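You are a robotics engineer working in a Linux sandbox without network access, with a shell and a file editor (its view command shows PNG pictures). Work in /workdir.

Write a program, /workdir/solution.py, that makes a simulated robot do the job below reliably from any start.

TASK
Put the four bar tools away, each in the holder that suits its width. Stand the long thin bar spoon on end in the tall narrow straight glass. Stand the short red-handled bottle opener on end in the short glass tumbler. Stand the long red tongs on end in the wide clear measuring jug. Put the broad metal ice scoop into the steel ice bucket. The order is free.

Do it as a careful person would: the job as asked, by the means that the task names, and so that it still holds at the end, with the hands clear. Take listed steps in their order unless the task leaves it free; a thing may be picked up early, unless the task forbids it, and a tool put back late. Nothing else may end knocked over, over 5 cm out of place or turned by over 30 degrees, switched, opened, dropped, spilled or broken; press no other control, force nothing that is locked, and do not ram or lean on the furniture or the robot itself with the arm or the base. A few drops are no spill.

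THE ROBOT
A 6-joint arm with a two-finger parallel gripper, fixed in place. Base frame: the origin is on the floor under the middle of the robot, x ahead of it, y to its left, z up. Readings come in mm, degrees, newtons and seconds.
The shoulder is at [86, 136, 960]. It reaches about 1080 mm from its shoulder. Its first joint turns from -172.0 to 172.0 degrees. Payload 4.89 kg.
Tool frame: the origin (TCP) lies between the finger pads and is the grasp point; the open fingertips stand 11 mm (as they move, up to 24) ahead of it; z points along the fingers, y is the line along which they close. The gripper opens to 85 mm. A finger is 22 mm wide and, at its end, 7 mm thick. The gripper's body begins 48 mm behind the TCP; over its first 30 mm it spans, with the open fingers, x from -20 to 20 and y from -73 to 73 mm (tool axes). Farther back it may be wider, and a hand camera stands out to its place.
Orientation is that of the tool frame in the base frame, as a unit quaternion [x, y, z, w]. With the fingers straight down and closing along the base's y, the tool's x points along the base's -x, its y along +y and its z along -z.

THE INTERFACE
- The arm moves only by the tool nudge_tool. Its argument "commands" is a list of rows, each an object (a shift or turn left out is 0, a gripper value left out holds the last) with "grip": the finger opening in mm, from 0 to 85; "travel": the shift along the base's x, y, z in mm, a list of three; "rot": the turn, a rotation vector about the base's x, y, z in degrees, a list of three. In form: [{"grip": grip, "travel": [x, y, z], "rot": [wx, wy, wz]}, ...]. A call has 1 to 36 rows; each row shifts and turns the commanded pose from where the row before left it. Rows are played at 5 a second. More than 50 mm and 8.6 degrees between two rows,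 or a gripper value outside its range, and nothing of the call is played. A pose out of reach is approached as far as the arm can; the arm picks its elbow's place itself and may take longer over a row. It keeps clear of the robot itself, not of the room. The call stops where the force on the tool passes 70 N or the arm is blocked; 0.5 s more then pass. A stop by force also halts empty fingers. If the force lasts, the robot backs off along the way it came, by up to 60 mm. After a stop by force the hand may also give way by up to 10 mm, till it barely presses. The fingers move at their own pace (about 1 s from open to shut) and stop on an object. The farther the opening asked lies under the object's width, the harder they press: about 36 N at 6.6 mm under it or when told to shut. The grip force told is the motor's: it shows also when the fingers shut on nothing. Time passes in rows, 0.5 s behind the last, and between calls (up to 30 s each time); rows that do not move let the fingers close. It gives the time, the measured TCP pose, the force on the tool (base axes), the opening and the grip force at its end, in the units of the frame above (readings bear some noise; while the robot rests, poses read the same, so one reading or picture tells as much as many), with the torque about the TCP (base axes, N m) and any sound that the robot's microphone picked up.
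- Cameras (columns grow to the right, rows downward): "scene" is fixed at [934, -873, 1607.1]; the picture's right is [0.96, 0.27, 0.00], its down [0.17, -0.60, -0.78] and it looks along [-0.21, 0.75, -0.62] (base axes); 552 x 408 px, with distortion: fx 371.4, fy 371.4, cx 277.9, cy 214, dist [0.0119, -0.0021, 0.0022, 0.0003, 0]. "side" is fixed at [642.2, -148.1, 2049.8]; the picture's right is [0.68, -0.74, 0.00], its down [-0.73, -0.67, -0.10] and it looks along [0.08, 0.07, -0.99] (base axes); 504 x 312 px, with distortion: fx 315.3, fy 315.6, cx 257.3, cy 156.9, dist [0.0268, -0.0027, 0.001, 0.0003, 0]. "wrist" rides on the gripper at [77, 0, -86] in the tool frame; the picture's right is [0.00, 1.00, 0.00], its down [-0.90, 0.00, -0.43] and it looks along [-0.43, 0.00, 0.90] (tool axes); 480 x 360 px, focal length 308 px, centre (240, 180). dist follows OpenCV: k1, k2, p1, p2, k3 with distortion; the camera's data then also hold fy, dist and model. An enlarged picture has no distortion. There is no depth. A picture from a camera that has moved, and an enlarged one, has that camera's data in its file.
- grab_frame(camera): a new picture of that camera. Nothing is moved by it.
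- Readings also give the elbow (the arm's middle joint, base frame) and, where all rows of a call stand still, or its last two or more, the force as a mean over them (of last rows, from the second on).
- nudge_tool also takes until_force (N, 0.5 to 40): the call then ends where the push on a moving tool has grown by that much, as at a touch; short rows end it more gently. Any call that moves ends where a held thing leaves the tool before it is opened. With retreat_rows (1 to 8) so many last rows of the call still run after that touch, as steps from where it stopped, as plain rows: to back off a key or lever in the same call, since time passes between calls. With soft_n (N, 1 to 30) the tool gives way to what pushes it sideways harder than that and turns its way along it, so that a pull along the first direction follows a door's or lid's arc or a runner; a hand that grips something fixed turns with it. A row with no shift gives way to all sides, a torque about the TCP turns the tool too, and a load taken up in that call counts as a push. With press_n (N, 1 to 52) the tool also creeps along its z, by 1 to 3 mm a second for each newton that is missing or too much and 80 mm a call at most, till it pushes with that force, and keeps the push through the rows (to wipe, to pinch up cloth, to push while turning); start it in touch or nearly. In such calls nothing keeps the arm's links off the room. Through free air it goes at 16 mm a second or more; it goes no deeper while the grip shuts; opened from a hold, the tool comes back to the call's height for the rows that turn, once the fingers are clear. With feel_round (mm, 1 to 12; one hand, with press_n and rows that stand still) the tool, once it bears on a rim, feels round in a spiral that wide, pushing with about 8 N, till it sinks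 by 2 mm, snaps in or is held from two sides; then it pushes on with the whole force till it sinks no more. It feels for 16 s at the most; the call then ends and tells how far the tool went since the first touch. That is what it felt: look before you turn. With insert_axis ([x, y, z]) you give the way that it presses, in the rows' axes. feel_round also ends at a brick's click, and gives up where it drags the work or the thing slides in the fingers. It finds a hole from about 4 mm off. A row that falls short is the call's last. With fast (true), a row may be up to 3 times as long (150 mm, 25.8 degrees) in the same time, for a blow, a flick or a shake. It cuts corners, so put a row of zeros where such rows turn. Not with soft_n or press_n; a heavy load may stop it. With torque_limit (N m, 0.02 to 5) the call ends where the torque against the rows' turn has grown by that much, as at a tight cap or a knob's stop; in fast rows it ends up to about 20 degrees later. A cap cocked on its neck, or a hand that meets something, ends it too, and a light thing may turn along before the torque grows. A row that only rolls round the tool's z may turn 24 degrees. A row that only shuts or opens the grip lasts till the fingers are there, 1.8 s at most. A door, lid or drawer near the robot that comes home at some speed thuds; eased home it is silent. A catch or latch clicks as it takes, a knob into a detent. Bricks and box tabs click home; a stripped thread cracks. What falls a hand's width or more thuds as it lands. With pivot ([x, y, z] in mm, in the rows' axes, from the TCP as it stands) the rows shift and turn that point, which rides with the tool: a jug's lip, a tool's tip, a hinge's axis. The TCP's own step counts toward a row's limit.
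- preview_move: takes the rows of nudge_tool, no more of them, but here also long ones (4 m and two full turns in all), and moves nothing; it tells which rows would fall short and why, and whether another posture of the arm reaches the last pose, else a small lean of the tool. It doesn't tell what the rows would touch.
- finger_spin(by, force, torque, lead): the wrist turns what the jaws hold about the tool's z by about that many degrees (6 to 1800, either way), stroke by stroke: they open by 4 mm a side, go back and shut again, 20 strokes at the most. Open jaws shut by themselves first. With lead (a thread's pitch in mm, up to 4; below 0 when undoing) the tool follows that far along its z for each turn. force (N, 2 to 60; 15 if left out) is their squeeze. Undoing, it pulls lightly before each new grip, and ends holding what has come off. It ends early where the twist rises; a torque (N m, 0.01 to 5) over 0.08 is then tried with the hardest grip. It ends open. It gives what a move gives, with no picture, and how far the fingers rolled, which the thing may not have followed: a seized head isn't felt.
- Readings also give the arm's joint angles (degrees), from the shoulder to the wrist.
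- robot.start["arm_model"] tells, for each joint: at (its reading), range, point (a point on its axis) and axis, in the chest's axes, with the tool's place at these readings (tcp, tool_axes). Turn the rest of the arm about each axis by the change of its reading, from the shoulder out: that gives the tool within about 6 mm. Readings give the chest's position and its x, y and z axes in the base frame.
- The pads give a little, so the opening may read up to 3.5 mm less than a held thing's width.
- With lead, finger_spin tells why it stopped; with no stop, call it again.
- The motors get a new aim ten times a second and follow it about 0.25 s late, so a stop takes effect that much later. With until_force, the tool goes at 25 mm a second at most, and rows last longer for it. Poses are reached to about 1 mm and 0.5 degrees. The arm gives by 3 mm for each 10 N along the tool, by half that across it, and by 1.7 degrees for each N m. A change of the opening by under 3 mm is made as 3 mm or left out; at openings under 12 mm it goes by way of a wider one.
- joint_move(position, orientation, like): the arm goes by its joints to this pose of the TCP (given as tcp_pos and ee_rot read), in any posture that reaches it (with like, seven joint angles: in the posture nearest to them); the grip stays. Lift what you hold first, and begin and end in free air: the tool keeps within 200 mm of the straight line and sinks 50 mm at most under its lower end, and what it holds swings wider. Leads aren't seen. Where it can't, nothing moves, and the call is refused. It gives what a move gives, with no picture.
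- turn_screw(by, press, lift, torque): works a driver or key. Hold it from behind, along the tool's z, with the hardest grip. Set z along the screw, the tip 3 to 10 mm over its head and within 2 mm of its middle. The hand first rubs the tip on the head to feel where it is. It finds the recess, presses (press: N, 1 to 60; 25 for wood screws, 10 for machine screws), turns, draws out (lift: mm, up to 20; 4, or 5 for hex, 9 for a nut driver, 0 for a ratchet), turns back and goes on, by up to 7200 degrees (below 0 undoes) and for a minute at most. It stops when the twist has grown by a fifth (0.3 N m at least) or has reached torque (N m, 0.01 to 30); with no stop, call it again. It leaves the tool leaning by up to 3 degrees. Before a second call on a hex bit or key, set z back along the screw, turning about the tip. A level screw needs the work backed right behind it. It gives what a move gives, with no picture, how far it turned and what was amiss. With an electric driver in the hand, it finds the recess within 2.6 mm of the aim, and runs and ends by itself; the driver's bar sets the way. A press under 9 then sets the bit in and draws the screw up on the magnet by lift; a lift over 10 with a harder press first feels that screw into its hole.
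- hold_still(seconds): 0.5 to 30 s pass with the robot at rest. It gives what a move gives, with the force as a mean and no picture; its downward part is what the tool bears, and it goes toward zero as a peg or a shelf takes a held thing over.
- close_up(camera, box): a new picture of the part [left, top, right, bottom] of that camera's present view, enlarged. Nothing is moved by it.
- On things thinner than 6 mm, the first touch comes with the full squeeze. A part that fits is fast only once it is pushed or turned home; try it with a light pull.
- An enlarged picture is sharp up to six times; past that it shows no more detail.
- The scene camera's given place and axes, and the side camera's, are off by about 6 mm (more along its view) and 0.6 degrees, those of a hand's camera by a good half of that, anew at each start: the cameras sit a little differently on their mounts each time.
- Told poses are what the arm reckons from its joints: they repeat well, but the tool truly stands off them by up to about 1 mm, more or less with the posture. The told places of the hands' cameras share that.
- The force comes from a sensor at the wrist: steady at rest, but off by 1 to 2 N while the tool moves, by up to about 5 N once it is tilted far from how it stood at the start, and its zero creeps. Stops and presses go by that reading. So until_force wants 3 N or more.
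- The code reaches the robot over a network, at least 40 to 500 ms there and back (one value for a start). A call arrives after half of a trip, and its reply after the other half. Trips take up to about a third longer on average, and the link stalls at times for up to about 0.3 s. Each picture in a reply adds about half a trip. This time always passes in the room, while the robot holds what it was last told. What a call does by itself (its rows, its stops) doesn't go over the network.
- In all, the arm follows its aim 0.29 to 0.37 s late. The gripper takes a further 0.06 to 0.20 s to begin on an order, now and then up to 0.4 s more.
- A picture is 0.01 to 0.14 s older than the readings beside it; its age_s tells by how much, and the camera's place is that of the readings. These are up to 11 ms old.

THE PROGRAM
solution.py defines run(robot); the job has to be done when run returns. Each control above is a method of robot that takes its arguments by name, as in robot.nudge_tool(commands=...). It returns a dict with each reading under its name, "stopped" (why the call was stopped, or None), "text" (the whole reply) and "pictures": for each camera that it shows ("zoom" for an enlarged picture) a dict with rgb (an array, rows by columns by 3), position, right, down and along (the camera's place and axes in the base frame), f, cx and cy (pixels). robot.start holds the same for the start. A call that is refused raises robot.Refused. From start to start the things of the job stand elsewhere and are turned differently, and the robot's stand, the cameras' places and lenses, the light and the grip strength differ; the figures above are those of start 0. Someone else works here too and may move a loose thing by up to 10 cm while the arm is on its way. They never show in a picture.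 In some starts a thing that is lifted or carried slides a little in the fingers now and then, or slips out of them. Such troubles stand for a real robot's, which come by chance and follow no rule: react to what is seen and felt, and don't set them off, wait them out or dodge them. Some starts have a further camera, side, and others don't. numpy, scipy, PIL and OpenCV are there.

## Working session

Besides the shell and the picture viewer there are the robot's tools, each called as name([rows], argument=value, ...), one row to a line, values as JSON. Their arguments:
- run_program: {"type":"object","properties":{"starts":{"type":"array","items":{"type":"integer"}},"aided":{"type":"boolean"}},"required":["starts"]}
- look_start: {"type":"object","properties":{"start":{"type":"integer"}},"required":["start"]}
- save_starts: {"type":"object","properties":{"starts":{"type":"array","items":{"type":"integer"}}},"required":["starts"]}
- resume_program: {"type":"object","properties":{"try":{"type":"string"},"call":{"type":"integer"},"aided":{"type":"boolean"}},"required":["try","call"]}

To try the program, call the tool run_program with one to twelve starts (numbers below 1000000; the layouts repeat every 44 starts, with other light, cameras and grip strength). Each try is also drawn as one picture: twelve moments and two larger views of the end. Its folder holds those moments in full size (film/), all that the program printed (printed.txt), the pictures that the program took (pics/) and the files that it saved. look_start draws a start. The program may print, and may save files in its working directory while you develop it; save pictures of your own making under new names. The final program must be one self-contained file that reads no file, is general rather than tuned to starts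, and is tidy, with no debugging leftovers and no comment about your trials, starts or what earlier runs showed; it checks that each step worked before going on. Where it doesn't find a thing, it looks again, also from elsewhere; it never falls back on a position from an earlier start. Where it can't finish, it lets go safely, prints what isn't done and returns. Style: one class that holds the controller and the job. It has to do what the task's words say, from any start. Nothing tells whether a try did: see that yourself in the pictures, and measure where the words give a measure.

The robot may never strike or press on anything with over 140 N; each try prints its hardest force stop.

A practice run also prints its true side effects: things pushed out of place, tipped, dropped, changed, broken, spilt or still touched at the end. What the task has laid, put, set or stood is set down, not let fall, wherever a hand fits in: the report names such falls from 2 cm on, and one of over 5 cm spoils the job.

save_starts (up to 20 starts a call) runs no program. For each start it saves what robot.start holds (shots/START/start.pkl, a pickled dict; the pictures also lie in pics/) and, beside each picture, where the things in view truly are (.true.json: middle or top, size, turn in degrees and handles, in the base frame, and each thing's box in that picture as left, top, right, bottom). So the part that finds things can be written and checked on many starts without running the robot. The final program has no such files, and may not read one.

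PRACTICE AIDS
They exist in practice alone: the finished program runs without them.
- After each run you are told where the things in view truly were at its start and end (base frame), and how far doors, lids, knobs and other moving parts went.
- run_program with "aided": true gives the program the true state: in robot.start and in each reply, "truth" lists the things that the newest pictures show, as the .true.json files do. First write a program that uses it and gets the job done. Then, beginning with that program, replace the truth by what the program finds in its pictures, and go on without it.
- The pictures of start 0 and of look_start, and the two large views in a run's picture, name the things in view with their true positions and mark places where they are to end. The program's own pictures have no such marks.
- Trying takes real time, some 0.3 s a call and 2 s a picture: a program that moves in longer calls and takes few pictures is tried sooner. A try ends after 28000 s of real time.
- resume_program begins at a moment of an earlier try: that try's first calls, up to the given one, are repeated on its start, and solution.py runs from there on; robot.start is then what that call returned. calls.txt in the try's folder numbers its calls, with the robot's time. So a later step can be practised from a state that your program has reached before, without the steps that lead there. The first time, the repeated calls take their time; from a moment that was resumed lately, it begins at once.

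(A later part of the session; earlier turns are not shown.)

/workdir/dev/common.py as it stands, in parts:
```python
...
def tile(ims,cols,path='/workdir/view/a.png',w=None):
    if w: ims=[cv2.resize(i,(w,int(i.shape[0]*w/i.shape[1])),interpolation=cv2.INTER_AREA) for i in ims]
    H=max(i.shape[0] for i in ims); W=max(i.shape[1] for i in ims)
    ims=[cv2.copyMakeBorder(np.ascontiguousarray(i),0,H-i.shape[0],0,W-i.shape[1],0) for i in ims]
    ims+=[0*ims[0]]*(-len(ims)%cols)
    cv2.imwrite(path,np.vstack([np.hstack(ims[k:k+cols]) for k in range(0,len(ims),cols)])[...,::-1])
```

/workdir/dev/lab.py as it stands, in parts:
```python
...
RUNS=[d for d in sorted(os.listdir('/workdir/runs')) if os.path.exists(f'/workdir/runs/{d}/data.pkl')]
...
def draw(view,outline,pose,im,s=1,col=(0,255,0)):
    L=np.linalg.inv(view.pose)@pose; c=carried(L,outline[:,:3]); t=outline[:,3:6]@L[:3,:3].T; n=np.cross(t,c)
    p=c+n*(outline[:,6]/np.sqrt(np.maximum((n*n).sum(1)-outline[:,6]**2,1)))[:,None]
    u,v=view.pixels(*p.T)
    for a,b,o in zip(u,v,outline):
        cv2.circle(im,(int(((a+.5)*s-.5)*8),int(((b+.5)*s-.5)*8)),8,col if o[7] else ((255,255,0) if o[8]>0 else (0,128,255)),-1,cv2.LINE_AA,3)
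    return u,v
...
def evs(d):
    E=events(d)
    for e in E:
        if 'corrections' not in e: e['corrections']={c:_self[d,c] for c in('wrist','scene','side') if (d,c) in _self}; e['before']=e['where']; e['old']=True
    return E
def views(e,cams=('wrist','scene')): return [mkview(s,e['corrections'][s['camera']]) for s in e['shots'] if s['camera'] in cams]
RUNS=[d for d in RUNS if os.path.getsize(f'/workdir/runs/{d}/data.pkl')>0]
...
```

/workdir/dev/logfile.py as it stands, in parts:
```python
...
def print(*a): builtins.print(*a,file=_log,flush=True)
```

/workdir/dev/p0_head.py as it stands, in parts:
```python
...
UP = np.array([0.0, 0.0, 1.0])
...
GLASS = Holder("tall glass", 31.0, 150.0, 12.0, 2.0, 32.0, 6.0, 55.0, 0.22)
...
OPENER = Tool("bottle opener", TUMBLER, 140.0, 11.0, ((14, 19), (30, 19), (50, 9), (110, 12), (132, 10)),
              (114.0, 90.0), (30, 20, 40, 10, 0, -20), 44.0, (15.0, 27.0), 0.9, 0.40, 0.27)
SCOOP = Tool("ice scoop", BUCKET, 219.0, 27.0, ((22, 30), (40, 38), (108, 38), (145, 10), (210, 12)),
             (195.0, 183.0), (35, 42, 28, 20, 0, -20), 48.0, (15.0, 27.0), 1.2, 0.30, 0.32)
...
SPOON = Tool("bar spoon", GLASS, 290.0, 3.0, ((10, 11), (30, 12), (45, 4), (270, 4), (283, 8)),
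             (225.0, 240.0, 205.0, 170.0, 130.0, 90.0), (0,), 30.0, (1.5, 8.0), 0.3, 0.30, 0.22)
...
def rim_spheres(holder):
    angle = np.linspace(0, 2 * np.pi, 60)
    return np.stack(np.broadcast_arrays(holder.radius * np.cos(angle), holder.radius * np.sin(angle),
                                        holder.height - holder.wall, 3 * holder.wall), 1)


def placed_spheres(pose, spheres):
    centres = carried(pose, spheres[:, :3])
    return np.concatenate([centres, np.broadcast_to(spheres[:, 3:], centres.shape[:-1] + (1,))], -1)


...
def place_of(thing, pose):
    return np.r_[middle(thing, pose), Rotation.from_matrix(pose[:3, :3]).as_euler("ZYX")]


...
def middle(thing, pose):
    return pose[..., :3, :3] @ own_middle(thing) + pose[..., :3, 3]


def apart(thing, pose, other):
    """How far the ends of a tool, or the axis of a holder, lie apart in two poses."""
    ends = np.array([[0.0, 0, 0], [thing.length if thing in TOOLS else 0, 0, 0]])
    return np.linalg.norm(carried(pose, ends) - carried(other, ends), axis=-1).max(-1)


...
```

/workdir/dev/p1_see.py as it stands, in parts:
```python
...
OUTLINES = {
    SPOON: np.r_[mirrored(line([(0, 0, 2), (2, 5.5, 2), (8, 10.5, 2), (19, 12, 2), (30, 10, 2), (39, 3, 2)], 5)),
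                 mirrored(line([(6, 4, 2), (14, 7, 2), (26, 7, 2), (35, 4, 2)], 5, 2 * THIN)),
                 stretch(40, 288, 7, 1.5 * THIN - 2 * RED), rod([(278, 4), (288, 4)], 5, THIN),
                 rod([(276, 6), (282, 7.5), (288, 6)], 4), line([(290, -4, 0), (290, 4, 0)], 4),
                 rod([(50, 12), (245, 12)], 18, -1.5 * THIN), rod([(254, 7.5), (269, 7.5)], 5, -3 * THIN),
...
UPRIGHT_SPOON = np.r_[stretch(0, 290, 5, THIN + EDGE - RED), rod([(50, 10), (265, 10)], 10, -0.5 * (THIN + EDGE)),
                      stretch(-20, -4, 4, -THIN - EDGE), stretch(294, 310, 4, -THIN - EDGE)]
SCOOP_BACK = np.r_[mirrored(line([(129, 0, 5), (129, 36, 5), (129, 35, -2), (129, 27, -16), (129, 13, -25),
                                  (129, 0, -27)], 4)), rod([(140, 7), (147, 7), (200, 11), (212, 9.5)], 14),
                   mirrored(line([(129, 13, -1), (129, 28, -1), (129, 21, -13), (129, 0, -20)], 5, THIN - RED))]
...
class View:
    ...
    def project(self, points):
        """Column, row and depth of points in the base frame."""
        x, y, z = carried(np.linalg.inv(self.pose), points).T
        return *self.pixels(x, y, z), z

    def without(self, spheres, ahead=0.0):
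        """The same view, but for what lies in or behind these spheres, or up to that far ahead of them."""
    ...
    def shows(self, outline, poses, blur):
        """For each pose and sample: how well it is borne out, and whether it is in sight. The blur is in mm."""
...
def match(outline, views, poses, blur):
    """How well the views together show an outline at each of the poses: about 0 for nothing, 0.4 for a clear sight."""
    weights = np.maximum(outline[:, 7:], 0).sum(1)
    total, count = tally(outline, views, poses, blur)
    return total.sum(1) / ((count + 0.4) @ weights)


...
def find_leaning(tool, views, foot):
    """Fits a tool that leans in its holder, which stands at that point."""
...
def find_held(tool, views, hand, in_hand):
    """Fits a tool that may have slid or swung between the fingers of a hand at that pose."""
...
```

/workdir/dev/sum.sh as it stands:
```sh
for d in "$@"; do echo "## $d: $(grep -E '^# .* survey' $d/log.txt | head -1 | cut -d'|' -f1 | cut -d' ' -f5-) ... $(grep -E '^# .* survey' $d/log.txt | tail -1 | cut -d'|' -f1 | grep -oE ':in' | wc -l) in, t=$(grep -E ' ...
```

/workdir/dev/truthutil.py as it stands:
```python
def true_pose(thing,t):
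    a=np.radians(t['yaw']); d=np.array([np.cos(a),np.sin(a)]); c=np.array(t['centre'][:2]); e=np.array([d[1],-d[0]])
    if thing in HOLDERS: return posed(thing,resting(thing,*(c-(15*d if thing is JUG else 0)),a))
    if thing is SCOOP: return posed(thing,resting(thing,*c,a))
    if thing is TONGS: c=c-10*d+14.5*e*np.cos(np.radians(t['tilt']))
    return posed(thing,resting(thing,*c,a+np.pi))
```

run_program(starts=[0,5,17,21,22,25], aided=true)

```text
start 0: the program ran to its end; ended at 653 s after 274 calls; force stops 0; side effects: none; picture: runs/013_start0/film.png
truly, at the start (base frame, mm): bar spoon middle [718.0, -370.0, 854.0], turned 78.0 degrees; tall glass middle [980.0, -430.0, 925.0], turned -20.0 degrees; bottle opener middle [520.0, -283.0, 862.0], turned 47.0 degrees; tumbler middle [886.0, -269.0, 896.0], turned 133.0 degrees; tongs middle [555.0, -99.0, 865.0], turned 149.0 degrees; measuring jug middle [865.0, -110.0, 922.0], turned 0.0 degrees; ice scoop middle [648.0, 184.0, 871.0], turned 98.0 degrees; ice bucket middle [905.0, 80.0, 945.0], turned -87.0 degrees
truly, at the end (base frame, mm): bar spoon middle [953.0, -432.0, 1000.0], turned -1.0 degrees; tall glass middle [980.0, -430.0, 925.0], turned -20.0 degrees; bottle opener middle [874.0, -270.0, 920.0], turned 7.0 degrees; tumbler middle [886.0, -269.0, 896.0], turned 134.0 degrees; tongs middle [813.0, -98.0, 987.0], turned -31.0 degrees; measuring jug middle [865.0, -110.0, 922.0], turned 0.0 degrees; ice scoop middle [871.0, 77.0, 951.0], turned 179.0 degrees; ice bucket middle [904.0, 80.0, 945.0], turned -87.0 degrees; ice bucket handle middle [841.0, 78.0, 1017.0], turned to 93.0 degrees (shut 93.0, open -93.0); gantry curacao push bar middle [1124.0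, 30.0, 1019.0], slid to -0.0 (shut 0.0, open 12.0); gantry whisky push bar middle [1123.0, 185.0, 1019.0], slid to -0.0 (shut 0.0, open 12.0); sugar syrup pump middle [1119.0, -200.0, 1040.0], slid to -0.0 (shut 0.0, open 18.0); gantry gin push bar middle [1123.0, 340.0, 1019.0], slid to -0.0 (shut 0.0, open 12.0)
truly, parts that move: ice bucket handle turns from 93 (shut) to -93 (open) degrees: 93 at the start, 93 to 93 on the way, 93 at the end; gantry curacao push bar slides from 0 (shut) to 12 (open) mm: -0 at the start, -0 to -0 on the way, -0 at the end; gantry whisky push bar slides from 0 (shut) to 12 (open) mm: -0 at the start, -0 to -0 on the way, -0 at the end; sugar syrup pump slides from 0 (shut) to 18 (open) mm: -0 at the start, -0 to -0 on the way, -0 at the end; gantry gin push bar slides from 0 (shut) to 12 (open) mm: -0 at the start, -0 to -0 on the way, -0 at the end; lime cordial pump slides from 0 (shut) to 18 (open) mm: -0 at the start, -0 to -0 on the way, -0 at the end; bar power switch turns from 0 (shut) to 90 (open) degrees: 90 at the start, 90 to 90 on the way, 90 at the end

start 5: the program ran to its end; ended at 383 s after 166 calls; force stops 0; side effects: none; picture: runs/013_start5/film.png
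truly, at the start (base frame, mm): bar spoon middle [508.0, -473.0, 854.0], turned -143.0 degrees; tall glass middle [728.0, -493.0, 925.0], turned 59.0 degrees; bottle opener middle [484.0, -252.0, 862.0], turned 132.0 degrees; tumbler middle [897.0, -441.0, 896.0], turned -19.0 degrees; tongs middle [721.0, -252.0, 865.0], turned -179.0 degrees; measuring jug middle [742.0, -115.0, 922.0], turned 8.0 degrees; ice scoop middle [527.0, 32.0, 871.0], turned 111.0 degrees; ice bucket middle [944.0, 104.0, 945.0], turned -142.0 degrees
truly, at the end (base frame, mm): bar spoon middle [750.0, -506.0, 1000.0], turned 147.0 degrees; tall glass middle [728.0, -493.0, 925.0], turned 59.0 degrees; bottle opener middle [885.0, -437.0, 921.0], turned -22.0 degrees; tumbler middle [897.0, -441.0, 896.0], turned -19.0 degrees; tongs middle [751.0, -154.0, 986.0], turned 145.0 degrees; measuring jug middle [743.0, -115.0, 922.0], turned 8.0 degrees; ice scoop middle [908.0, 100.0, 951.0], turned 179.0 degrees; ice bucket middle [944.0, 104.0, 945.0], turned -142.0 degrees; ice bucket handle middle [905.0, 155.0, 1017.0], turned to 93.0 degrees (shut 93.0, open -93.0); gantry whisky push bar middle [1123.0, 135.0, 1019.0], slid to -0.0 (shut 0.0, open 12.0); gantry curacao push bar middle [1124.0, -20.0, 1019.0], slid to -0.0 (shut 0.0, open 12.0); gantry gin push bar middle [1123.0, 290.0, 1019.0], slid to -0.0 (shut 0.0, open 12.0); sugar syrup pump middle [1119.0, -250.0, 1040.0], slid to -0.0 (shut 0.0, open 18.0)
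truly, parts that move: ice bucket handle turns from 93 (shut) to -93 (open) degrees: 93 at the start, 93 to 93 on the way, 93 at the end; lime cordial pump slides from 0 (shut) to 18 (open) mm: -0 at the start, -0 to -0 on the way, -0 at the end; sugar syrup pump slides from 0 (shut) to 18 (open) mm: -0 at the start, -0 to -0 on the way, -0 at the end; gantry whisky push bar slides from 0 (shut) to 12 (open) mm: -0 at the start, -0 to -0 on the way, -0 at the end; gantry curacao push bar slides from 0 (shut) to 12 (open) mm: -0 at the start, -0 to -0 on the way, -0 at the end; gantry gin push bar slides from 0 (shut) to 12 (open) mm: -0 at the start, -0 to -0 on the way, -0 at the end; bar power switch turns from 0 (shut) to 90 (open) degrees: 90 at the start, 90 to 90 on the way, 90 at the end

start 17: the program ran to its end; ended at 555 s after 231 calls; force stops 0; side effects: none; picture: runs/013_start17/film.png
truly, at the start (base frame, mm): bar spoon middle [451.0, -349.0, 854.0], turned 65.0 degrees; tall glass middle [666.0, -394.0, 925.0], turned 101.0 degrees; bottle opener middle [458.0, 21.0, 862.0], turned -78.0 degrees; tumbler middle [876.0, -203.0, 896.0], turned 85.0 degrees; tongs middle [570.0, 102.0, 865.0], turned 96.0 degrees; measuring jug middle [830.0, 7.0, 922.0], turned -109.0 degrees; ice scoop middle [549.0, 391.0, 871.0], turned -34.0 degrees; ice bucket middle [942.0, 335.0, 945.0], turned 178.0 degrees
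truly, at the end (base frame, mm): bar spoon middle [689.0, -406.0, 999.0], turned 152.0 degrees; tall glass middle [666.0, -394.0, 925.0], turned 101.0 degrees; bottle opener middle [865.0, -209.0, 921.0], turned 25.0 degrees; tumbler middle [876.0, -203.0, 896.0], turned 85.0 degrees; tongs middle [872.0, 1.0, 987.0], turned 178.0 degrees; measuring jug middle [830.0, 7.0, 922.0], turned -109.0 degrees; ice scoop middle [909.0, 330.0, 952.0], turned -176.0 degrees; ice bucket middle [942.0, 335.0, 945.0], turned 178.0 degrees; ice bucket handle middle [945.0, 399.0, 1017.0], turned to 93.0 degrees (shut 93.0, open -93.0); gantry gin push bar middle [1073.0, 340.0, 1019.0], slid to -0.0 (shut 0.0, open 12.0); gantry whisky push bar middle [1073.0, 185.0, 1019.0], slid to -0.0 (shut 0.0, open 12.0); gantry curacao push bar middle [1074.0, 30.0, 1019.0], slid to -0.0 (shut 0.0, open 12.0)
truly, parts that move: ice bucket handle turns from 93 (shut) to -93 (open) degrees: 93 at the start, 93 to 93 on the way, 93 at the end; sugar syrup pump slides from 0 (shut) to 18 (open) mm: -0 at the start, -0 to -0 on the way, -0 at the end; lime cordial pump slides from 0 (shut) to 18 (open) mm: -0 at the start, -0 to -0 on the way, -0 at the end; gantry curacao push bar slides from 0 (shut) to 12 (open) mm: -0 at the start, -0 to -0 on the way, -0 at the end; gantry gin push bar slides from 0 (shut) to 12 (open) mm: -0 at the start, -0 to -0 on the way, -0 at the end; gantry whisky push bar slides from 0 (shut) to 12 (open) mm: -0 at the start, -0 to -0 on the way, -0 at the end; bar power switch turns from 0 (shut) to 90 (open) degrees: 90 at the start, 90 to 90 on the way, 90 at the end

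start 21: the program ran to its end; ended at 424 s after 185 calls; force stops 0; side effects: none; picture: runs/013_start21/film.png
truly, at the start (base frame, mm): bar spoon middle [539.0, -358.0, 854.0], turned 31.0 degrees; tall glass middle [1022.0, -401.0, 925.0], turned 100.0 degrees; bottle opener middle [685.0, -110.0, 862.0], turned 132.0 degrees; tumbler middle [866.0, -449.0, 896.0], turned 62.0 degrees; tongs middle [635.0, 139.0, 865.0], turned -131.0 degrees; measuring jug middle [937.0, 21.0, 922.0], turned 160.0 degrees; ice scoop middle [534.0, 349.0, 871.0], turned 26.0 degrees; ice bucket middle [844.0, 419.0, 945.0], turned 99.0 degrees
truly, at the end (base frame, mm): bar spoon middle [998.0, -388.0, 999.0], turned -31.0 degrees; tall glass middle [1022.0, -401.0, 925.0], turned 100.0 degrees; bottle opener middle [854.0, -451.0, 921.0], turned 5.0 degrees; tumbler middle [866.0, -449.0, 896.0], turned 62.0 degrees; tongs middle [912.0, 28.0, 986.0], turned -32.0 degrees; measuring jug middle [937.0, 21.0, 922.0], turned 160.0 degrees; ice scoop middle [815.0, 392.0, 955.0], turned -138.0 degrees; ice bucket middle [844.0, 419.0, 945.0], turned 99.0 degrees; ice bucket handle middle [907.0, 427.0, 1017.0], turned to 93.0 degrees (shut 93.0, open -93.0); gantry gin push bar middle [1123.0, 340.0, 1019.0], slid to -0.0 (shut 0.0, open 12.0); gantry whisky push bar middle [1123.0, 185.0, 1019.0], slid to -0.0 (shut 0.0, open 12.0)
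truly, parts that move: ice bucket handle turns from 93 (shut) to -93 (open) degrees: 93 at the start, 93 to 93 on the way, 93 at the end; lime cordial pump slides from 0 (shut) to 18 (open) mm: -0 at the start, -0 to -0 on the way, -0 at the end; sugar syrup pump slides from 0 (shut) to 18 (open) mm: -0 at the start, -0 to -0 on the way, -0 at the end; gantry gin push bar slides from 0 (shut) to 12 (open) mm: -0 at the start, -0 to -0 on the way, -0 at the end; gantry whisky push bar slides from 0 (shut) to 12 (open) mm: -0 at the start, -0 to -0 on the way, -0 at the end; gantry curacao push bar slides from 0 (shut) to 12 (open) mm: -0 at the start, -0 to -0 on the way, -0 at the end; bar power switch turns from 0 (shut) to 90 (open) degrees: 90 at the start, 90 to 90 on the way, 90 at the end

start 22: the program ran to its end; ended at 3262 s after 1184 calls; force stops 0; side effects: none; picture: runs/013_start22/film.png
truly, at the start (base frame, mm): bar spoon middle [506.0, -402.0, 853.0], turned -147.0 degrees; tall glass middle [897.0, -399.0, 925.0], turned -12.0 degrees; bottle opener middle [509.0, -191.0, 862.0], turned -174.0 degrees; tumbler middle [710.0, -136.0, 896.0], turned 60.0 degrees; tongs middle [618.0, 68.0, 865.0], turned 42.0 degrees; measuring jug middle [902.0, -103.0, 922.0], turned -100.0 degrees; ice scoop middle [469.0, 401.0, 871.0], turned 65.0 degrees; ice bucket middle [709.0, 312.0, 945.0], turned -12.0 degrees
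truly, at the end (base frame, mm): bar spoon middle [717.0, 78.0, 854.0], turned 22.0 degrees; tall glass middle [897.0, -399.0, 925.0], turned -12.0 degrees; bottle opener middle [698.0, -133.0, 920.0], turned -11.0 degrees; tumbler middle [710.0, -136.0, 896.0], turned 60.0 degrees; tongs middle [868.0, -108.0, 987.0], turned 2.0 degrees; measuring jug middle [902.0, -103.0, 922.0], turned -100.0 degrees; ice scoop middle [720.0, 279.0, 951.0], turned -72.0 degrees; ice bucket middle [709.0, 311.0, 945.0], turned -12.0 degrees; ice bucket handle middle [695.0, 249.0, 1017.0], turned to 93.0 degrees (shut 93.0, open -93.0); gantry gin push bar middle [1123.0, 340.0, 1019.0], slid to -0.0 (shut 0.0, open 12.0)
truly, parts that move: ice bucket handle turns from 93 (shut) to -93 (open) degrees: 93 at the start, 93 to 93 on the way, 93 at the end; gantry curacao push bar slides from 0 (shut) to 12 (open) mm: -0 at the start, -0 to -0 on the way, -0 at the end; sugar syrup pump slides from 0 (shut) to 18 (open) mm: -0 at the start, -0 to -0 on the way, -0 at the end; gantry whisky push bar slides from 0 (shut) to 12 (open) mm: -0 at the start, -0 to -0 on the way, -0 at the end; lime cordial pump slides from 0 (shut) to 18 (open) mm: -0 at the start, -0 to -0 on the way, -0 at the end; gantry gin push bar slides from 0 (shut) to 12 (open) mm: -0 at the start, -0 to -0 on the way, -0 at the end; bar power switch turns from 0 (shut) to 90 (open) degrees: 90 at the start, 90 to 90 on the way, 90 at the end

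start 25: the program ran to its end; ended at 514 s after 202 calls; force stops 0; side effects: none; picture: runs/013_start25/film.png
truly, at the start (base frame, mm): bar spoon middle [629.0, -317.0, 854.0], turned -125.0 degrees; tall glass middle [942.0, -123.0, 925.0], turned 40.0 degrees; bottle opener middle [477.0, 22.0, 862.0], turned 156.0 degrees; tumbler middle [709.0, -23.0, 896.0], turned 171.0 degrees; tongs middle [535.0, 172.0, 865.0], turned 0.0 degrees; measuring jug middle [960.0, 146.0, 922.0], turned -56.0 degrees; ice scoop middle [519.0, 431.0, 871.0], turned -5.0 degrees; ice bucket middle [981.0, 440.0, 945.0], turned -136.0 degrees
truly, at the end (base frame, mm): bar spoon middle [948.0, -98.0, 1001.0], turned -109.0 degrees; tall glass middle [942.0, -123.0, 925.0], turned 40.0 degrees; bottle opener middle [707.0, -31.0, 923.0], turned 69.0 degrees; tumbler middle [709.0, -23.0, 896.0], turned 171.0 degrees; tongs middle [922.0, 137.0, 989.0], turned 37.0 degrees; measuring jug middle [960.0, 146.0, 922.0], turned -56.0 degrees; ice scoop middle [956.0, 423.0, 950.0], turned -148.0 degrees; ice bucket middle [981.0, 440.0, 945.0], turned -136.0 degrees; ice bucket handle middle [938.0, 487.0, 1017.0], turned to 93.0 degrees (shut 93.0, open -93.0); gantry gin push bar middle [1073.0, 390.0, 1019.0], slid to -0.0 (shut 0.0, open 12.0); gantry whisky push bar middle [1073.0, 235.0, 1019.0], slid to -0.0 (shut 0.0, open 12.0); gantry curacao push bar middle [1074.0, 80.0, 1019.0], slid to -0.0 (shut 0.0, open 12.0)
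truly, parts that move: sugar syrup pump slides from 0 (shut) to 18 (open) mm: -0 at the start, -0 to -0 on the way, -0 at the end; ice bucket handle turns from 93 (shut) to -93 (open) degrees: 93 at the start, 93 to 93 on the way, 93 at the end; gantry gin push bar slides from 0 (shut) to 12 (open) mm: -0 at the start, -0 to -0 on the way, -0 at the end; gantry whisky push bar slides from 0 (shut) to 12 (open) mm: -0 at the start, -0 to -0 on the way, -0 at the end; gantry curacao push bar slides from 0 (shut) to 12 (open) mm: -0 at the start, -0 to -0 on the way, -0 at the end; lime cordial pump slides from 0 (shut) to 18 (open) mm: -0 at the start, -0 to -0 on the way, -0 at the end; bar power switch turns from 0 (shut) to 90 (open) degrees: 90 at the start, 90 to 90 on the way, 90 at the end
```

```bash
cd /workdir/runs; sh ../dev/sum.sh 013*; grep -h empty 013*/log.txt | awk '{print $4,$NF}' | sort | tr '\n' ';'; echo; grep -h after 013*/log.txt | cut -d' ' -f4- | sed 's/find_leaning([a-z]*)//g' | sort | tr '\n' ';'; echo; grep -vE '^  [0-9]|empty' 013_start22/log.txt | grep -A60 'spoon shift' | cut -c1-200 | head -50
```

```text
## 013_start0: glass:1 mbler:3 g jug:1 ucket:1 pener:2 scoop:13 tongs:4 spoon:3 mem310 cpu54  ... 4 in, t=653
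Setback: the fingers missed the bar spoon. 
## 013_start17: glass:1 mbler:1 g jug:1 ucket:1 pener:1 scoop:1 tongs:4 spoon:1 mem310 cpu47  ... 4 in, t=554
Setback: there is no room to take the bar spoon. 
## 013_start21: glass:2 mbler:2 g jug:2 ucket:2 pener:4 scoop:2 tongs:4 spoon:4 mem308 cpu47  ... 4 in, t=424
## 013_start22: glass:1 mbler:1 g jug:1 ucket:2 pener:1 scoop:2 tongs:2 spoon:3 mem312 cpu48  ... 3 in, t=3261
Setback: the bar spoon does not go into the tall glass. Setback: the bar spoon does not go into the tall glass. Setback: the bar spoon does not go into the tall glass. Setback: the bar spoon does not go into the tall glass. Setback: the bar spoon does not go into the tall glass. Setback: the bar spoon does not go into the tall glass. Setback: the bar spoon does not go into the tall glass. Setback: the bar spoon does not go into the tall glass. Setback: the bar spoon does not go into the tall glass. Setback: the bar spoon does not go into the tall glass. Setback: the bar spoon does not go into 
## 013_start25: glass:3 mbler:1 g jug:2 ucket:1 pener:1 scoop:2 tongs:1 spoon:2 mem308 cpu47  ... 4 in, t=514
Setback: the ice scoop is not seen in the ice bucket. 
## 013_start5: glass:1 mbler:0 g jug:1 ucket:1 pener:2 scoop:5 tongs:2 spoon:2 mem318 cpu53  ... 4 in, t=383
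pener 0.14;pener 0.17;pener 0.19;pener 0.20;pener 0.24;pener 0.30;scoop 0.20;scoop 0.26;scoop 0.26;scoop 0.27;scoop 0.27;scoop 0.29;spoon 0.14;spoon 0.14;spoon 0.14;spoon 0.15;spoon 0.16;spoon 0.21;tongs 0.14;tongs 0.15;tongs 0.15;tongs 0.17;tongs 0.17;tongs 0.19;
pener 0.21 |  0.48;pener 0.22 |  0.49;pener 0.23 |  0.50;pener 0.24 |  0.51;pener 0.27 |  0.54;pener 0.29 |  0.56;pener 0.33 |  0.60;pener 0.33 |  0.60;pener 0.33 |  0.60;scoop -0.01 |  0.31;scoop 0.09 |  0.41;scoop 0.13 |  0.45;scoop 0.13 |  0.45;scoop 0.14 |  0.46;scoop 0.15 |  0.47;spoon 0.06 |  0.28;spoon 0.12 |  0.34;spoon 0.12 |  0.34;spoon 0.16 |  0.38;spoon 0.19 |  0.41;tongs 0.06 |  0.33;tongs 0.20 |  0.47;tongs 0.25 |  0.52;tongs 0.27 |  0.54;tongs 0.32 |  0.59;tongs 0.35 |  0.62;
# 270 pre spoon shift 2 err 3 | find_again(spoon) 0.41
# 280 landed spoon shift 1 err 3 | find_again(spoon) 0.36
== bar spoon u 225.0 a 0.0 U w 4.0
# 291 held spoon tip shift [0. 0. 2.] holder 0 true c [146.   0.  -0.] h [189.  -0.  -1.] | find_again(glass) 0.51 find_held(spoon) 0.31
# 304 held spoon tip shift [ -5.   0. -50.] holder 0 true c [146.  -0. -22.] h [190.  -0. -16.] | find_again(glass) 0.49 find_held(spoon) 0.20
# 311 held spoon tip shift [2. 0. 1.] holder 0 true c [148.  -0.   0.] h [191.  -0.  -1.] | find_again(glass) 0.52 find_held(spoon) 0.30
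# 324 held spoon tip shift [ -2.  -0. -51.] holder 0 true c [151.   0. -22.] h [195.  -0. -15.] | find_again(glass) 0.48 find_held(spoon) 0.21
# 332 held spoon tip shift [ 0.  0. -0.] holder 0 true c [147.  -0.   0.] h [191.  -0.  -1.] | find_again(glass) 0.50 find_held(spoon) 0.31
# 345 held spoon tip shift [ -8.   0. -52.] holder 0 true c [145.  -0. -23.] h [189.  -0. -16.] | find_again(glass) 0.48 find_held(spoon) 0.21
Setback: the bar spoon does not go into the tall glass.
# 449 survey None glass:1 mbler:1 g jug:1 ucket:1 pener:in scoop:in tongs:in spoon:2 mem312 cpu132 | find_again(glass) 0.45 find_again(mbler) 0.39 find_again(g jug) 0.35 find_again(ucket) 0.36 find(to
# 478 pre spoon shift 1 err 3 | find_again(spoon) 0.36
# 488 landed spoon shift 2 err 4 | find_again(spoon) 0.22
== bar spoon u 223.0 a 0.0 U w 4.0
# 500 held spoon tip shift [3. 0. 1.] holder 0 true c [145.   0.   0.] h [188.   0.  -1.] | find_again(glass) 0.51 find_held(spoon) 0.31
# 513 held spoon tip shift [ -1.  -0. -50.] holder 0 true c [149.   1. -22.] h [193.   1. -15.] | find_again(glass) 0.47 find_held(spoon) 0.22
# 520 held spoon tip shift [ 0.  0. -1.] holder 0 true c [144.   0.  -0.] h [188.   0.  -2.] | find_again(glass) 0.51 find_held(spoon) 0.31
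# 532 held spoon tip shift [ -8.  -0. -48.] holder 0 true c [142.   0. -22.] h [186.   0. -15.] | find_again(glass) 0.48 find_held(spoon) 0.21
# 540 held spoon tip shift [-0.  0.  1.] holder 0 true c [144.  -0.   0.] h [187.   0.  -2.] | find_again(glass) 0.51 find_held(spoon) 0.31
# 552 held spoon tip shift [ -3.  -0. -50.] holder 0 true c [147.   0. -22.] h [191.   0. -16.] | find_again(glass) 0.48 find_held(spoon) 0.21
Setback: the bar spoon does not go into the tall glass.
# 664 survey None glass:1 mbler:1 g jug:2 ucket:2 pener:in scoop:in tongs:in spoon:3 mem312 cpu193 | find_again(glass) 0.42 find_again(mbler) 0.42 find_again(g jug) 0.34 find_again(ucket) 0.36 find(to
# 692 pre spoon shift 4 err 2 | find_again(spoon) 0.47
# 702 landed spoon shift 2 err 1 | find_again(spoon) 0.35
== bar spoon u 222.0 a -0.0 U w 4.0
# 715 held spoon tip shift [3. 0. 0.] holder 0 true c [147.   0.   1.] h [191.   0.  -0.] | find_again(glass) 0.51 find_held(spoon) 0.30
# 728 held spoon tip shift [ -4.  -0. -49.] holder 0 true c [150.  -0. -22.] h [193.  -0. -14.] | find_again(glass) 0.48 find_held(spoon) 0.21
# 735 held spoon tip shift [0. 0. 0.] holder 0 true c [148.  -0.  -0.] h [191.  -0.  -1.] | find_again(glass) 0.51 find_held(spoon) 0.31
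# 748 held spoon tip shift [ -4.  -0. -49.] holder 0 true c [150.  -0. -21.] h [194.  -0. -14.] | find_again(glass) 0.48 find_held(spoon) 0.22
# 756 held spoon tip shift [ 0. -0. -0.] holder 0 true c [148.  -0.   1.] h [192.   1.  -1.] | find_again(glass) 0.52 find_held(spoon) 0.31
# 768 held spoon tip shift [ -6.   0. -50.] holder 0 true c [149.   0. -22.] h [192.   0. -15.] | find_again(glass) 0.48 find_held(spoon) 0.22
Setback: the bar spoon does not go into the tall glass.
# 872 survey None glass:1 mbler:1 g jug:1 ucket:1 pener:123[z74 p-54 r-15 tilt54] scoop:in tongs:in spoon:1 mem312 cpu247 | find_again(glass) 0.44 find_again(mbler) 0.41 find_again(g jug) 0.33 find_ag
# 900 pre pener shift 1 err 123[z74 p-54 r-15 tilt54] | find_again(pener) 0.47
# 912 landed pener shift 4 err 122[z74 p-54 r-15 tilt54] | find_again(pener) 0.42
== bottle opener u 116.0 a 40.0 U w 23.2
# 922 held pener tip shift [2. 0. 3.] holder 0 true c [70.  0.  4.] h [101.  -0.   3.] | find_again(mbler) 0.51 find_held(pener) 0.30
# 932 held pener tip shift [8. 0. 6.] holder 0 true c [79.  1.  3.] h [110.   0.   1.] | find_again(mbler) 0.49 find_held(pener) 0.28
  MOVED bottle opener [ -1.   2. -12.] to [698.0, -133.0, 920.0] yaw 23.0->-11.0 tilt 119
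# 938 after pener 0.24 | find_leaning(pener) 0.51
# 946 pre spoon shift 2 err 1 | find_again(spoon) 0.43
# 956 landed spoon shift 2 err 1 | find_again(spoon) 0.26
== bar spoon u 241.0 a 0.0 U w 4.0
# 968 held spoon tip shift [ 1. -0.  1.] holder 0 true c [146.   0.   0.] h [189.   0.  -0.] | find_again(glass) 0.51 find_held(spoon) 0.31
# 980 held spoon tip shift [ -6.   0. -57.] holder 0 true c [148.   0. -26.] h [192.  -0. -19.] | find_again(glass) 0.47 find_held(spoon) 0.17
# 988 held spoon tip shift [0. 0. 0.] holder 0 true c [146.  -0.   1.] h [190.   0.  -0.] | find_again(glass) 0.52 find_held(spoon) 0.30
# 1000 held spoon tip shift [ -3.   0. -56.] holder 0 true c [150.   0. -26.] h [194.   0. -19.] | find_again(glass) 0.47 find_held(spoon) 0.17
# 1008 held spoon tip shift [-0.  0. -0.] holder 0 true c [146.  -0.   1.] h [190.  -0.  -1.] | find_again(glass) 0.51 find_held(spoon) 0.30
# 1021 held spoon tip shift [ -4.   0. -54.] holder 0 true c [149.   0. -25.] h [192.   0. -18.] | find_again(glass) 0.47 find_held(spoon) 0.18
Setback: the bar spoon does not go into the tall glass.
```

```bash
cd /workdir/dev; cat > t.py <<'EOF'
from lab import *
E=evs('013_start22'); H=[e for e in E if e['tag']=='held' and e['tool']=='bar spoon'][:2]; ims=[]
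for e in H:
    for v in views(e,('scene','side')):
        im=v.rgb.copy(); ims.append(im.copy())
        if v.camera=='scene':
            hand=e['shots'][0]['pose']; w=v.without(placed_spheres(e['where']['tall glass'],rim_spheres(GLASS)),400)
            p,r=find_held(SPOON,[w],hand,e['in_hand']); draw(v,UPRIGHT_SPOON[:58],p,im,col=(255,0,0)); draw(v,UPRIGHT_SPOON[:58],hand@e['in_hand'],im); ims.append(im)
            print(r,match(UPRIGHT_SPOON,[w],(hand@e['in_hand'])[None],1.6),im.shape)
tile(ims,len(ims)//2,w=400)
EOF
python3 t.py; cd ../runs;  grep -vE '^  [0-9]|empty' 013_start22/log.txt | grep -E 'Setb|Not|survey' | cut -c1-130 | tail -22
```

```text
0.3130224373135681 [0.29472587] (411, 552, 3)
0.20038058545282988 [0.23046885] (411, 552, 3)
# 1129 survey None glass:1 mbler:1 g jug:1 ucket:1 pener:in scoop:in tongs:in spoon:1 mem312 cpu311 | find_again(glass) 0.44 find_
Setback: the bar spoon does not go into the tall glass.
# 1341 survey None glass:2 mbler:1 g jug:1 ucket:1 pener:in scoop:in tongs:in spoon:1 mem312 cpu369 | find_again(glass) 0.46 find_
Setback: the bar spoon does not go into the tall glass.
# 1553 survey None glass:1 mbler:1 g jug:1 ucket:1 pener:in scoop:in tongs:in spoon:1 mem312 cpu431 | find_again(glass) 0.43 find_
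Setback: the bar spoon does not go into the tall glass.
# 1767 survey None glass:1 mbler:2 g jug:1 ucket:1 pener:in scoop:in tongs:in spoon:2 mem312 cpu494 | find_again(glass) 0.44 find_
Setback: the bar spoon does not go into the tall glass.
# 1983 survey None glass:1 mbler:1 g jug:1 ucket:1 pener:in scoop:in tongs:in spoon:1 mem312 cpu556 | find_again(glass) 0.44 find_
Setback: the bar spoon does not go into the tall glass.
# 2194 survey None glass:2 mbler:2 g jug:2 ucket:1 pener:in scoop:in tongs:in spoon:2 mem312 cpu620 | find_again(glass) 0.43 find_
Setback: the bar spoon does not go into the tall glass.
# 2406 survey None glass:1 mbler:2 g jug:1 ucket:1 pener:in scoop:in tongs:in spoon:3 mem312 cpu676 | find_again(glass) 0.45 find_
Setback: the bar spoon does not go into the tall glass.
# 2620 survey None glass:2 mbler:2 g jug:1 ucket:1 pener:in scoop:in tongs:in spoon:3 mem312 cpu735 | find_again(glass) 0.45 find_
Setback: the bar spoon does not go into the tall glass.
# 2833 survey None glass:1 mbler:2 g jug:1 ucket:1 pener:in scoop:in tongs:in spoon:2 mem312 cpu795 | find_again(glass) 0.44 find_
Setback: the bar spoon does not go into the tall glass.
# 3044 survey None glass:2 mbler:1 g jug:1 ucket:1 pener:in scoop:in tongs:in spoon:2 mem312 cpu853 | find_again(glass) 0.46 find_
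Setback: the bar spoon does not go into the tall glass.
# 3261 survey None glass:2 mbler:1 g jug:1 ucket:1 pener:in scoop:in tongs:in spoon:2 mem312 cpu918 | find_again(glass) 0.45 find_
Not done: the bar spoon is not seen in the tall glass.
```

View /workdir/view/a.png

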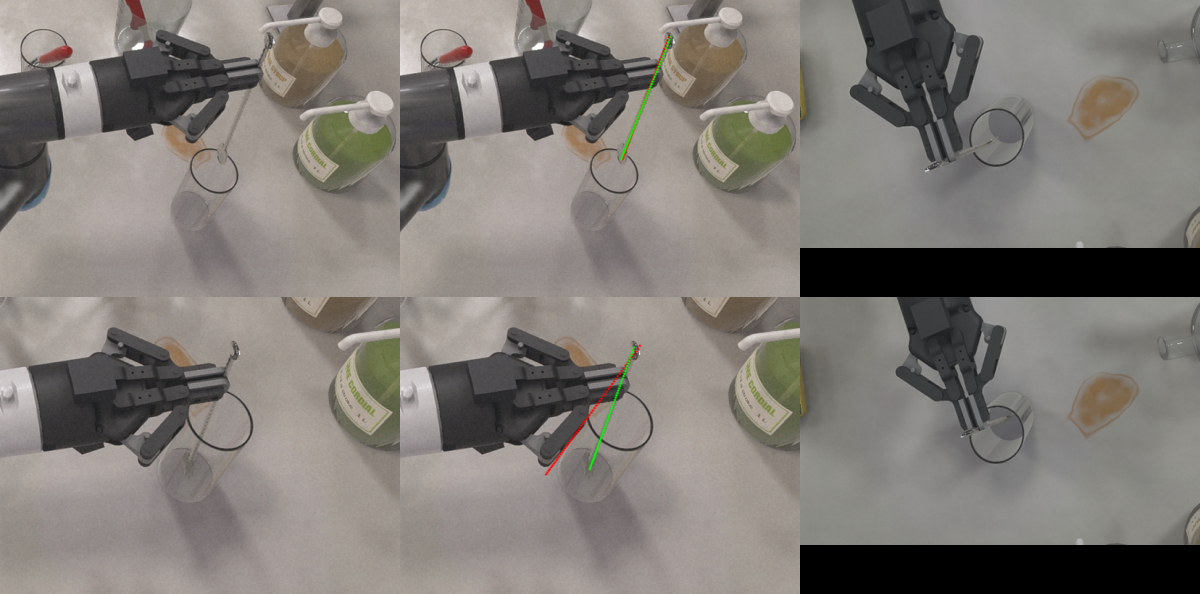

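```bash
cd /workdir/runs; f(){ grep -vE '^  [0-9]|empty' $1/log.txt | cut -c1-170; }; f 013_start17 | grep -B7 -A12 Setback; echo; f 013_start0 | head -3;  f 013_start0 | grep -A3 'pre scoop'; grep -B12 -A3 Setback 013_start0/log.txt | cut -c1-150
```

```text
# 431 pre pener shift 2 err 119[z74 p-50 r-22 tilt54] | find_again(pener) 0.55
# 443 landed pener shift 1 err 119[z74 p-50 r-22 tilt54] | find_again(pener) 0.48
== bottle opener u 120.0 a 30.0 U w 23.2
# 452 held pener tip shift [-0.  0.  4.] holder 0 true c [71. -2.  2.] h [103.  -2.   4.] | find_again(mbler) 0.48 find_held(pener) 0.31
# 462 held pener tip shift [-0.  0.  0.] holder 0 true c [72. -2.  2.] h [102.  -3.   3.] | find_again(mbler) 0.50 find_held(pener) 0.32
  MOVED bottle opener [ -3.  -5. -10.] to [865.0, -209.0, 921.0] yaw 5.0->25.0 tilt 118
# 468 after pener 0.23 | find_leaning(pener) 0.50
Setback: there is no room to take the bar spoon.
# 554 survey None glass:1 mbler:1 g jug:1 ucket:2 pener:in scoop:in tongs:in spoon:in mem316 cpu192 | find_again(glass) 0.54 find_again(mbler) 0.48 find_again(g jug) 0.37

# 73 survey None glass:1 mbler:3 g jug:1 ucket:1 pener:2 scoop:13 tongs:4 spoon:3 mem310 cpu54 | find(glass) 0.45 find(mbler) 0.47 find(g jug) 0.41 find(ucket) 0.31 find(
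# 120 pre pener shift 4 err 3 | find_again(pener) 0.57
# 129 landed pener shift 1 err 4 | find_again(pener) 0.53
# 169 pre scoop shift 11 err 5 | find_again(scoop) 0.40
# 179 landed scoop shift 1 err 6 | find_again(scoop) 0.39
== ice scoop u 195.0 a 42.0 U w 22.1
# 189 held scoop tip shift [ 2.  0. -2.] holder 0 true c [107.  -4.  -7.] h [173.  -1.  -3.] | find_again(ucket) 0.34 find_held(scoop) 0.28
  486.1 8r  p[ 691. -303. 1351.] F[0.9, 0.0, -0.3] g84.7 
  489.0 8r  p[ 567. -483. 1350.] F[1.3, 0.2, -0.5] g84.7 
  523.7 19r  p[ 876.   54. 1192.] F[1.2, -2.3, -1.8] g84.7 
# 524 survey None glass:0 mbler:4 g jug:1 ucket:1 pener:in scoop:in tongs:in spoon:799[z38 p-6 r91 tilt112] mem311 cpu191 | find_again(glass) 0.44 fin
  547.6 3r  p[ 876.   54. 1192.] F[0.9, -2.2, -1.4] g29.5 
  554.4 29r  p[ 375. -837. 1007.] F[-0.2, -0.3, -1.0] g29.5 
# 554 pre spoon shift 11 err 799[z38 p-6 r91 tilt112] | find_again(spoon) 0.21
  560.5 20r 5.0 p[ 379. -848.  912.] F[-0.1, 0.1, 0.3] g29.5 
  565.3 20r 4.0 p[ 380. -847.  892.] F[-0.3, -0.7, 0.6] g29.5 
# 565 landed spoon shift 2 err 797[z38 p-6 r91 tilt112] | find_again(spoon) 0.26
  568.6 3r  p[ 379. -848.  892.] F[0.0, 0.1, 0.8] g0.0 
  570.6 3r  p[ 379. -848.  892.] F[-0.3, 0.4, 0.7] g30.0 
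Setback: the fingers missed the bar spoon.
  572.7 7r  p[ 379. -845.  952.] F[0.0, 0.0, -0.3] g30.0 
  574.9 3r  p[ 379. -845.  952.] F[-0.2, -0.3, 0.0] g84.7 
  582.2 32r  p[ 442.  274. 1340.] F[-0.8, 0.0, 0.4] g84.7 
```

```bash
cd /workdir/dev; cat > t.py <<'EOF'
from lab import *
ims=[]
def one(e,t,v):
    H=e['where'][t.holder.name]; rim=placed_spheres(H,rim_spheres(t.holder)); v=v.without(rim,400)
    a,r=find_leaning(t,[v],H[:3,3])
    u,w,z=v.project(middle(t.holder,H)[None]+50*UP); u=int(u[0]);w=int(w[0])
    im=v.rgb.copy(); draw(v,SCOOP_BACK if t is SCOOP else OUTLINES[t],a,im)
    im=np.ascontiguousarray(np.pad(im,((150,150),(150,150),(0,0)))[w+20:w+280,u+20:u+280]); cv2.putText(im,f'{r:.2f}',(5,20),0,.7,(255,255,0),2); ims.append(im)
for d in RUNS:
    if d[:3]=='013':
        E=evs(d); e=[e for e in E if e['tag']=='empty' and e['tool']=='ice scoop'][0]; one(e,SCOOP,views(e)[0])
ims=ims[:4]
E=evs('013_start25'); e=[e for e in E if e['tag']=='after' and e['tool']=='ice scoop'][0]; one(e,SCOOP,views(e)[-1])
for e in [e for e in E if e['tag']=='survey'][1:]: one(e,SCOOP,views(e,('wrist',))[14])
for d in RUNS:
    if d[:3]=='013':
        E=evs(d); e=[e for e in E if e['tag']=='empty' and e['tool']=='bottle opener'][0]; one(e,OPENER,views(e)[0])
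tile(ims[:12],4)
EOF
python3 t.py
```

```text
(no output)
```

View /workdir/view/a.png

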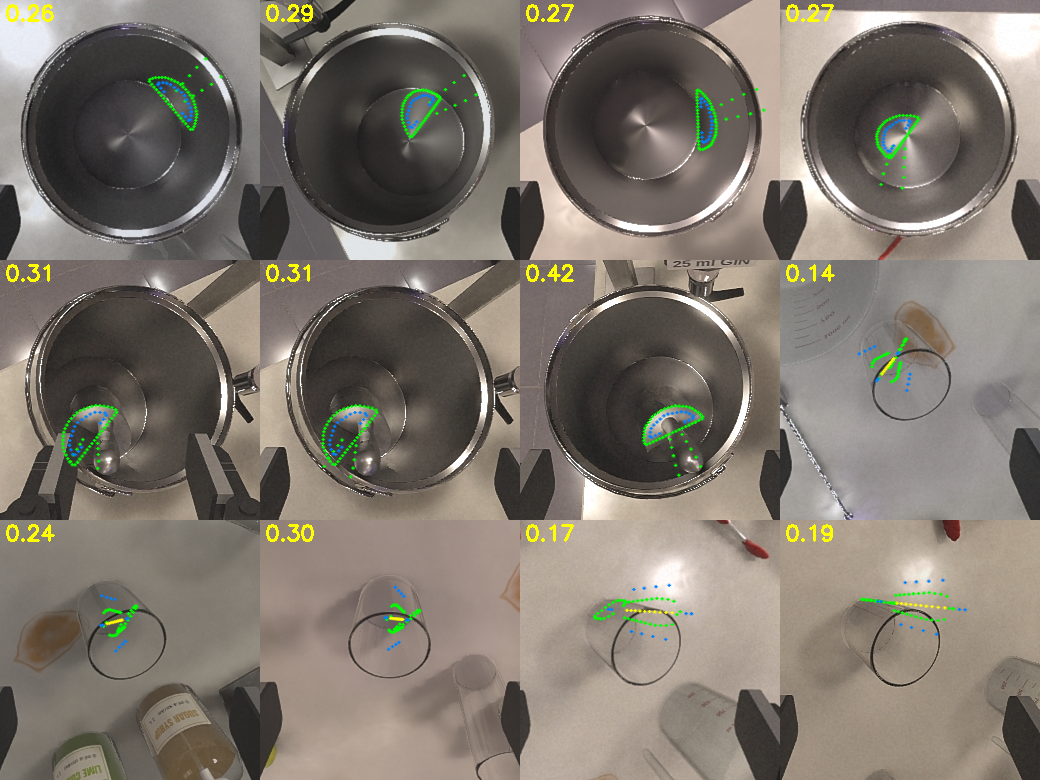

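```bash
cd /workdir/dev; grep -h '^# 524 survey' ../runs/013_start0/log.txt | cut -d'|' -f2; cat > t.py <<'EOF'
from lab import *
ims=[]
for d in RUNS:
  if d[:3]=='013':
    for e in evs(d):
        if e['tag']=='survey' and 'bar spoon' in e['where'] and apart(SPOON,e['where']['bar spoon'],true_pose(SPOON,e['truth']['bar spoon']))>20:
            P=e['where']['bar spoon']; print(d,place_of(SPOON,P).round(2))
            for v in views(e,('wrist',)):
                if v.shows(OUTLINES[SPOON],P[None],2)[1].mean()>.3:
                    im=v.rgb.copy(); draw(v,OUTLINES[SPOON],P,im); ims.append(im)
tile(ims[:6],3,w=400)
EOF
python3 t.py
```

```text
 find_again(glass) 0.44 find_again(mbler) 0.45 find_again(g jug) 0.34 find_again(ucket) 0.31 find(tongs) 0.24 find_tumbled(tongs) 0.27 find_leaning(tongs) 0.48 find(scoop) 0.21 find_tumbled(scoop) 0.26 find_leaning(scoop) 0.47 find(pener) 0.21 find_tumbled(pener) 0.29 find_leaning(pener) 0.47 find(spoon) 0.31 find_tumbled(spoon) 0.47
013_start0 [ 3.8096e+02 -8.9705e+02  8.8774e+02 -1.4700e+00 -1.1000e-01  1.5800e+00]
013_start17 [ 3.3896e+02 -8.9023e+02  8.8332e+02 -1.4600e+00  1.0000e-02 -1.5900e+00]
```

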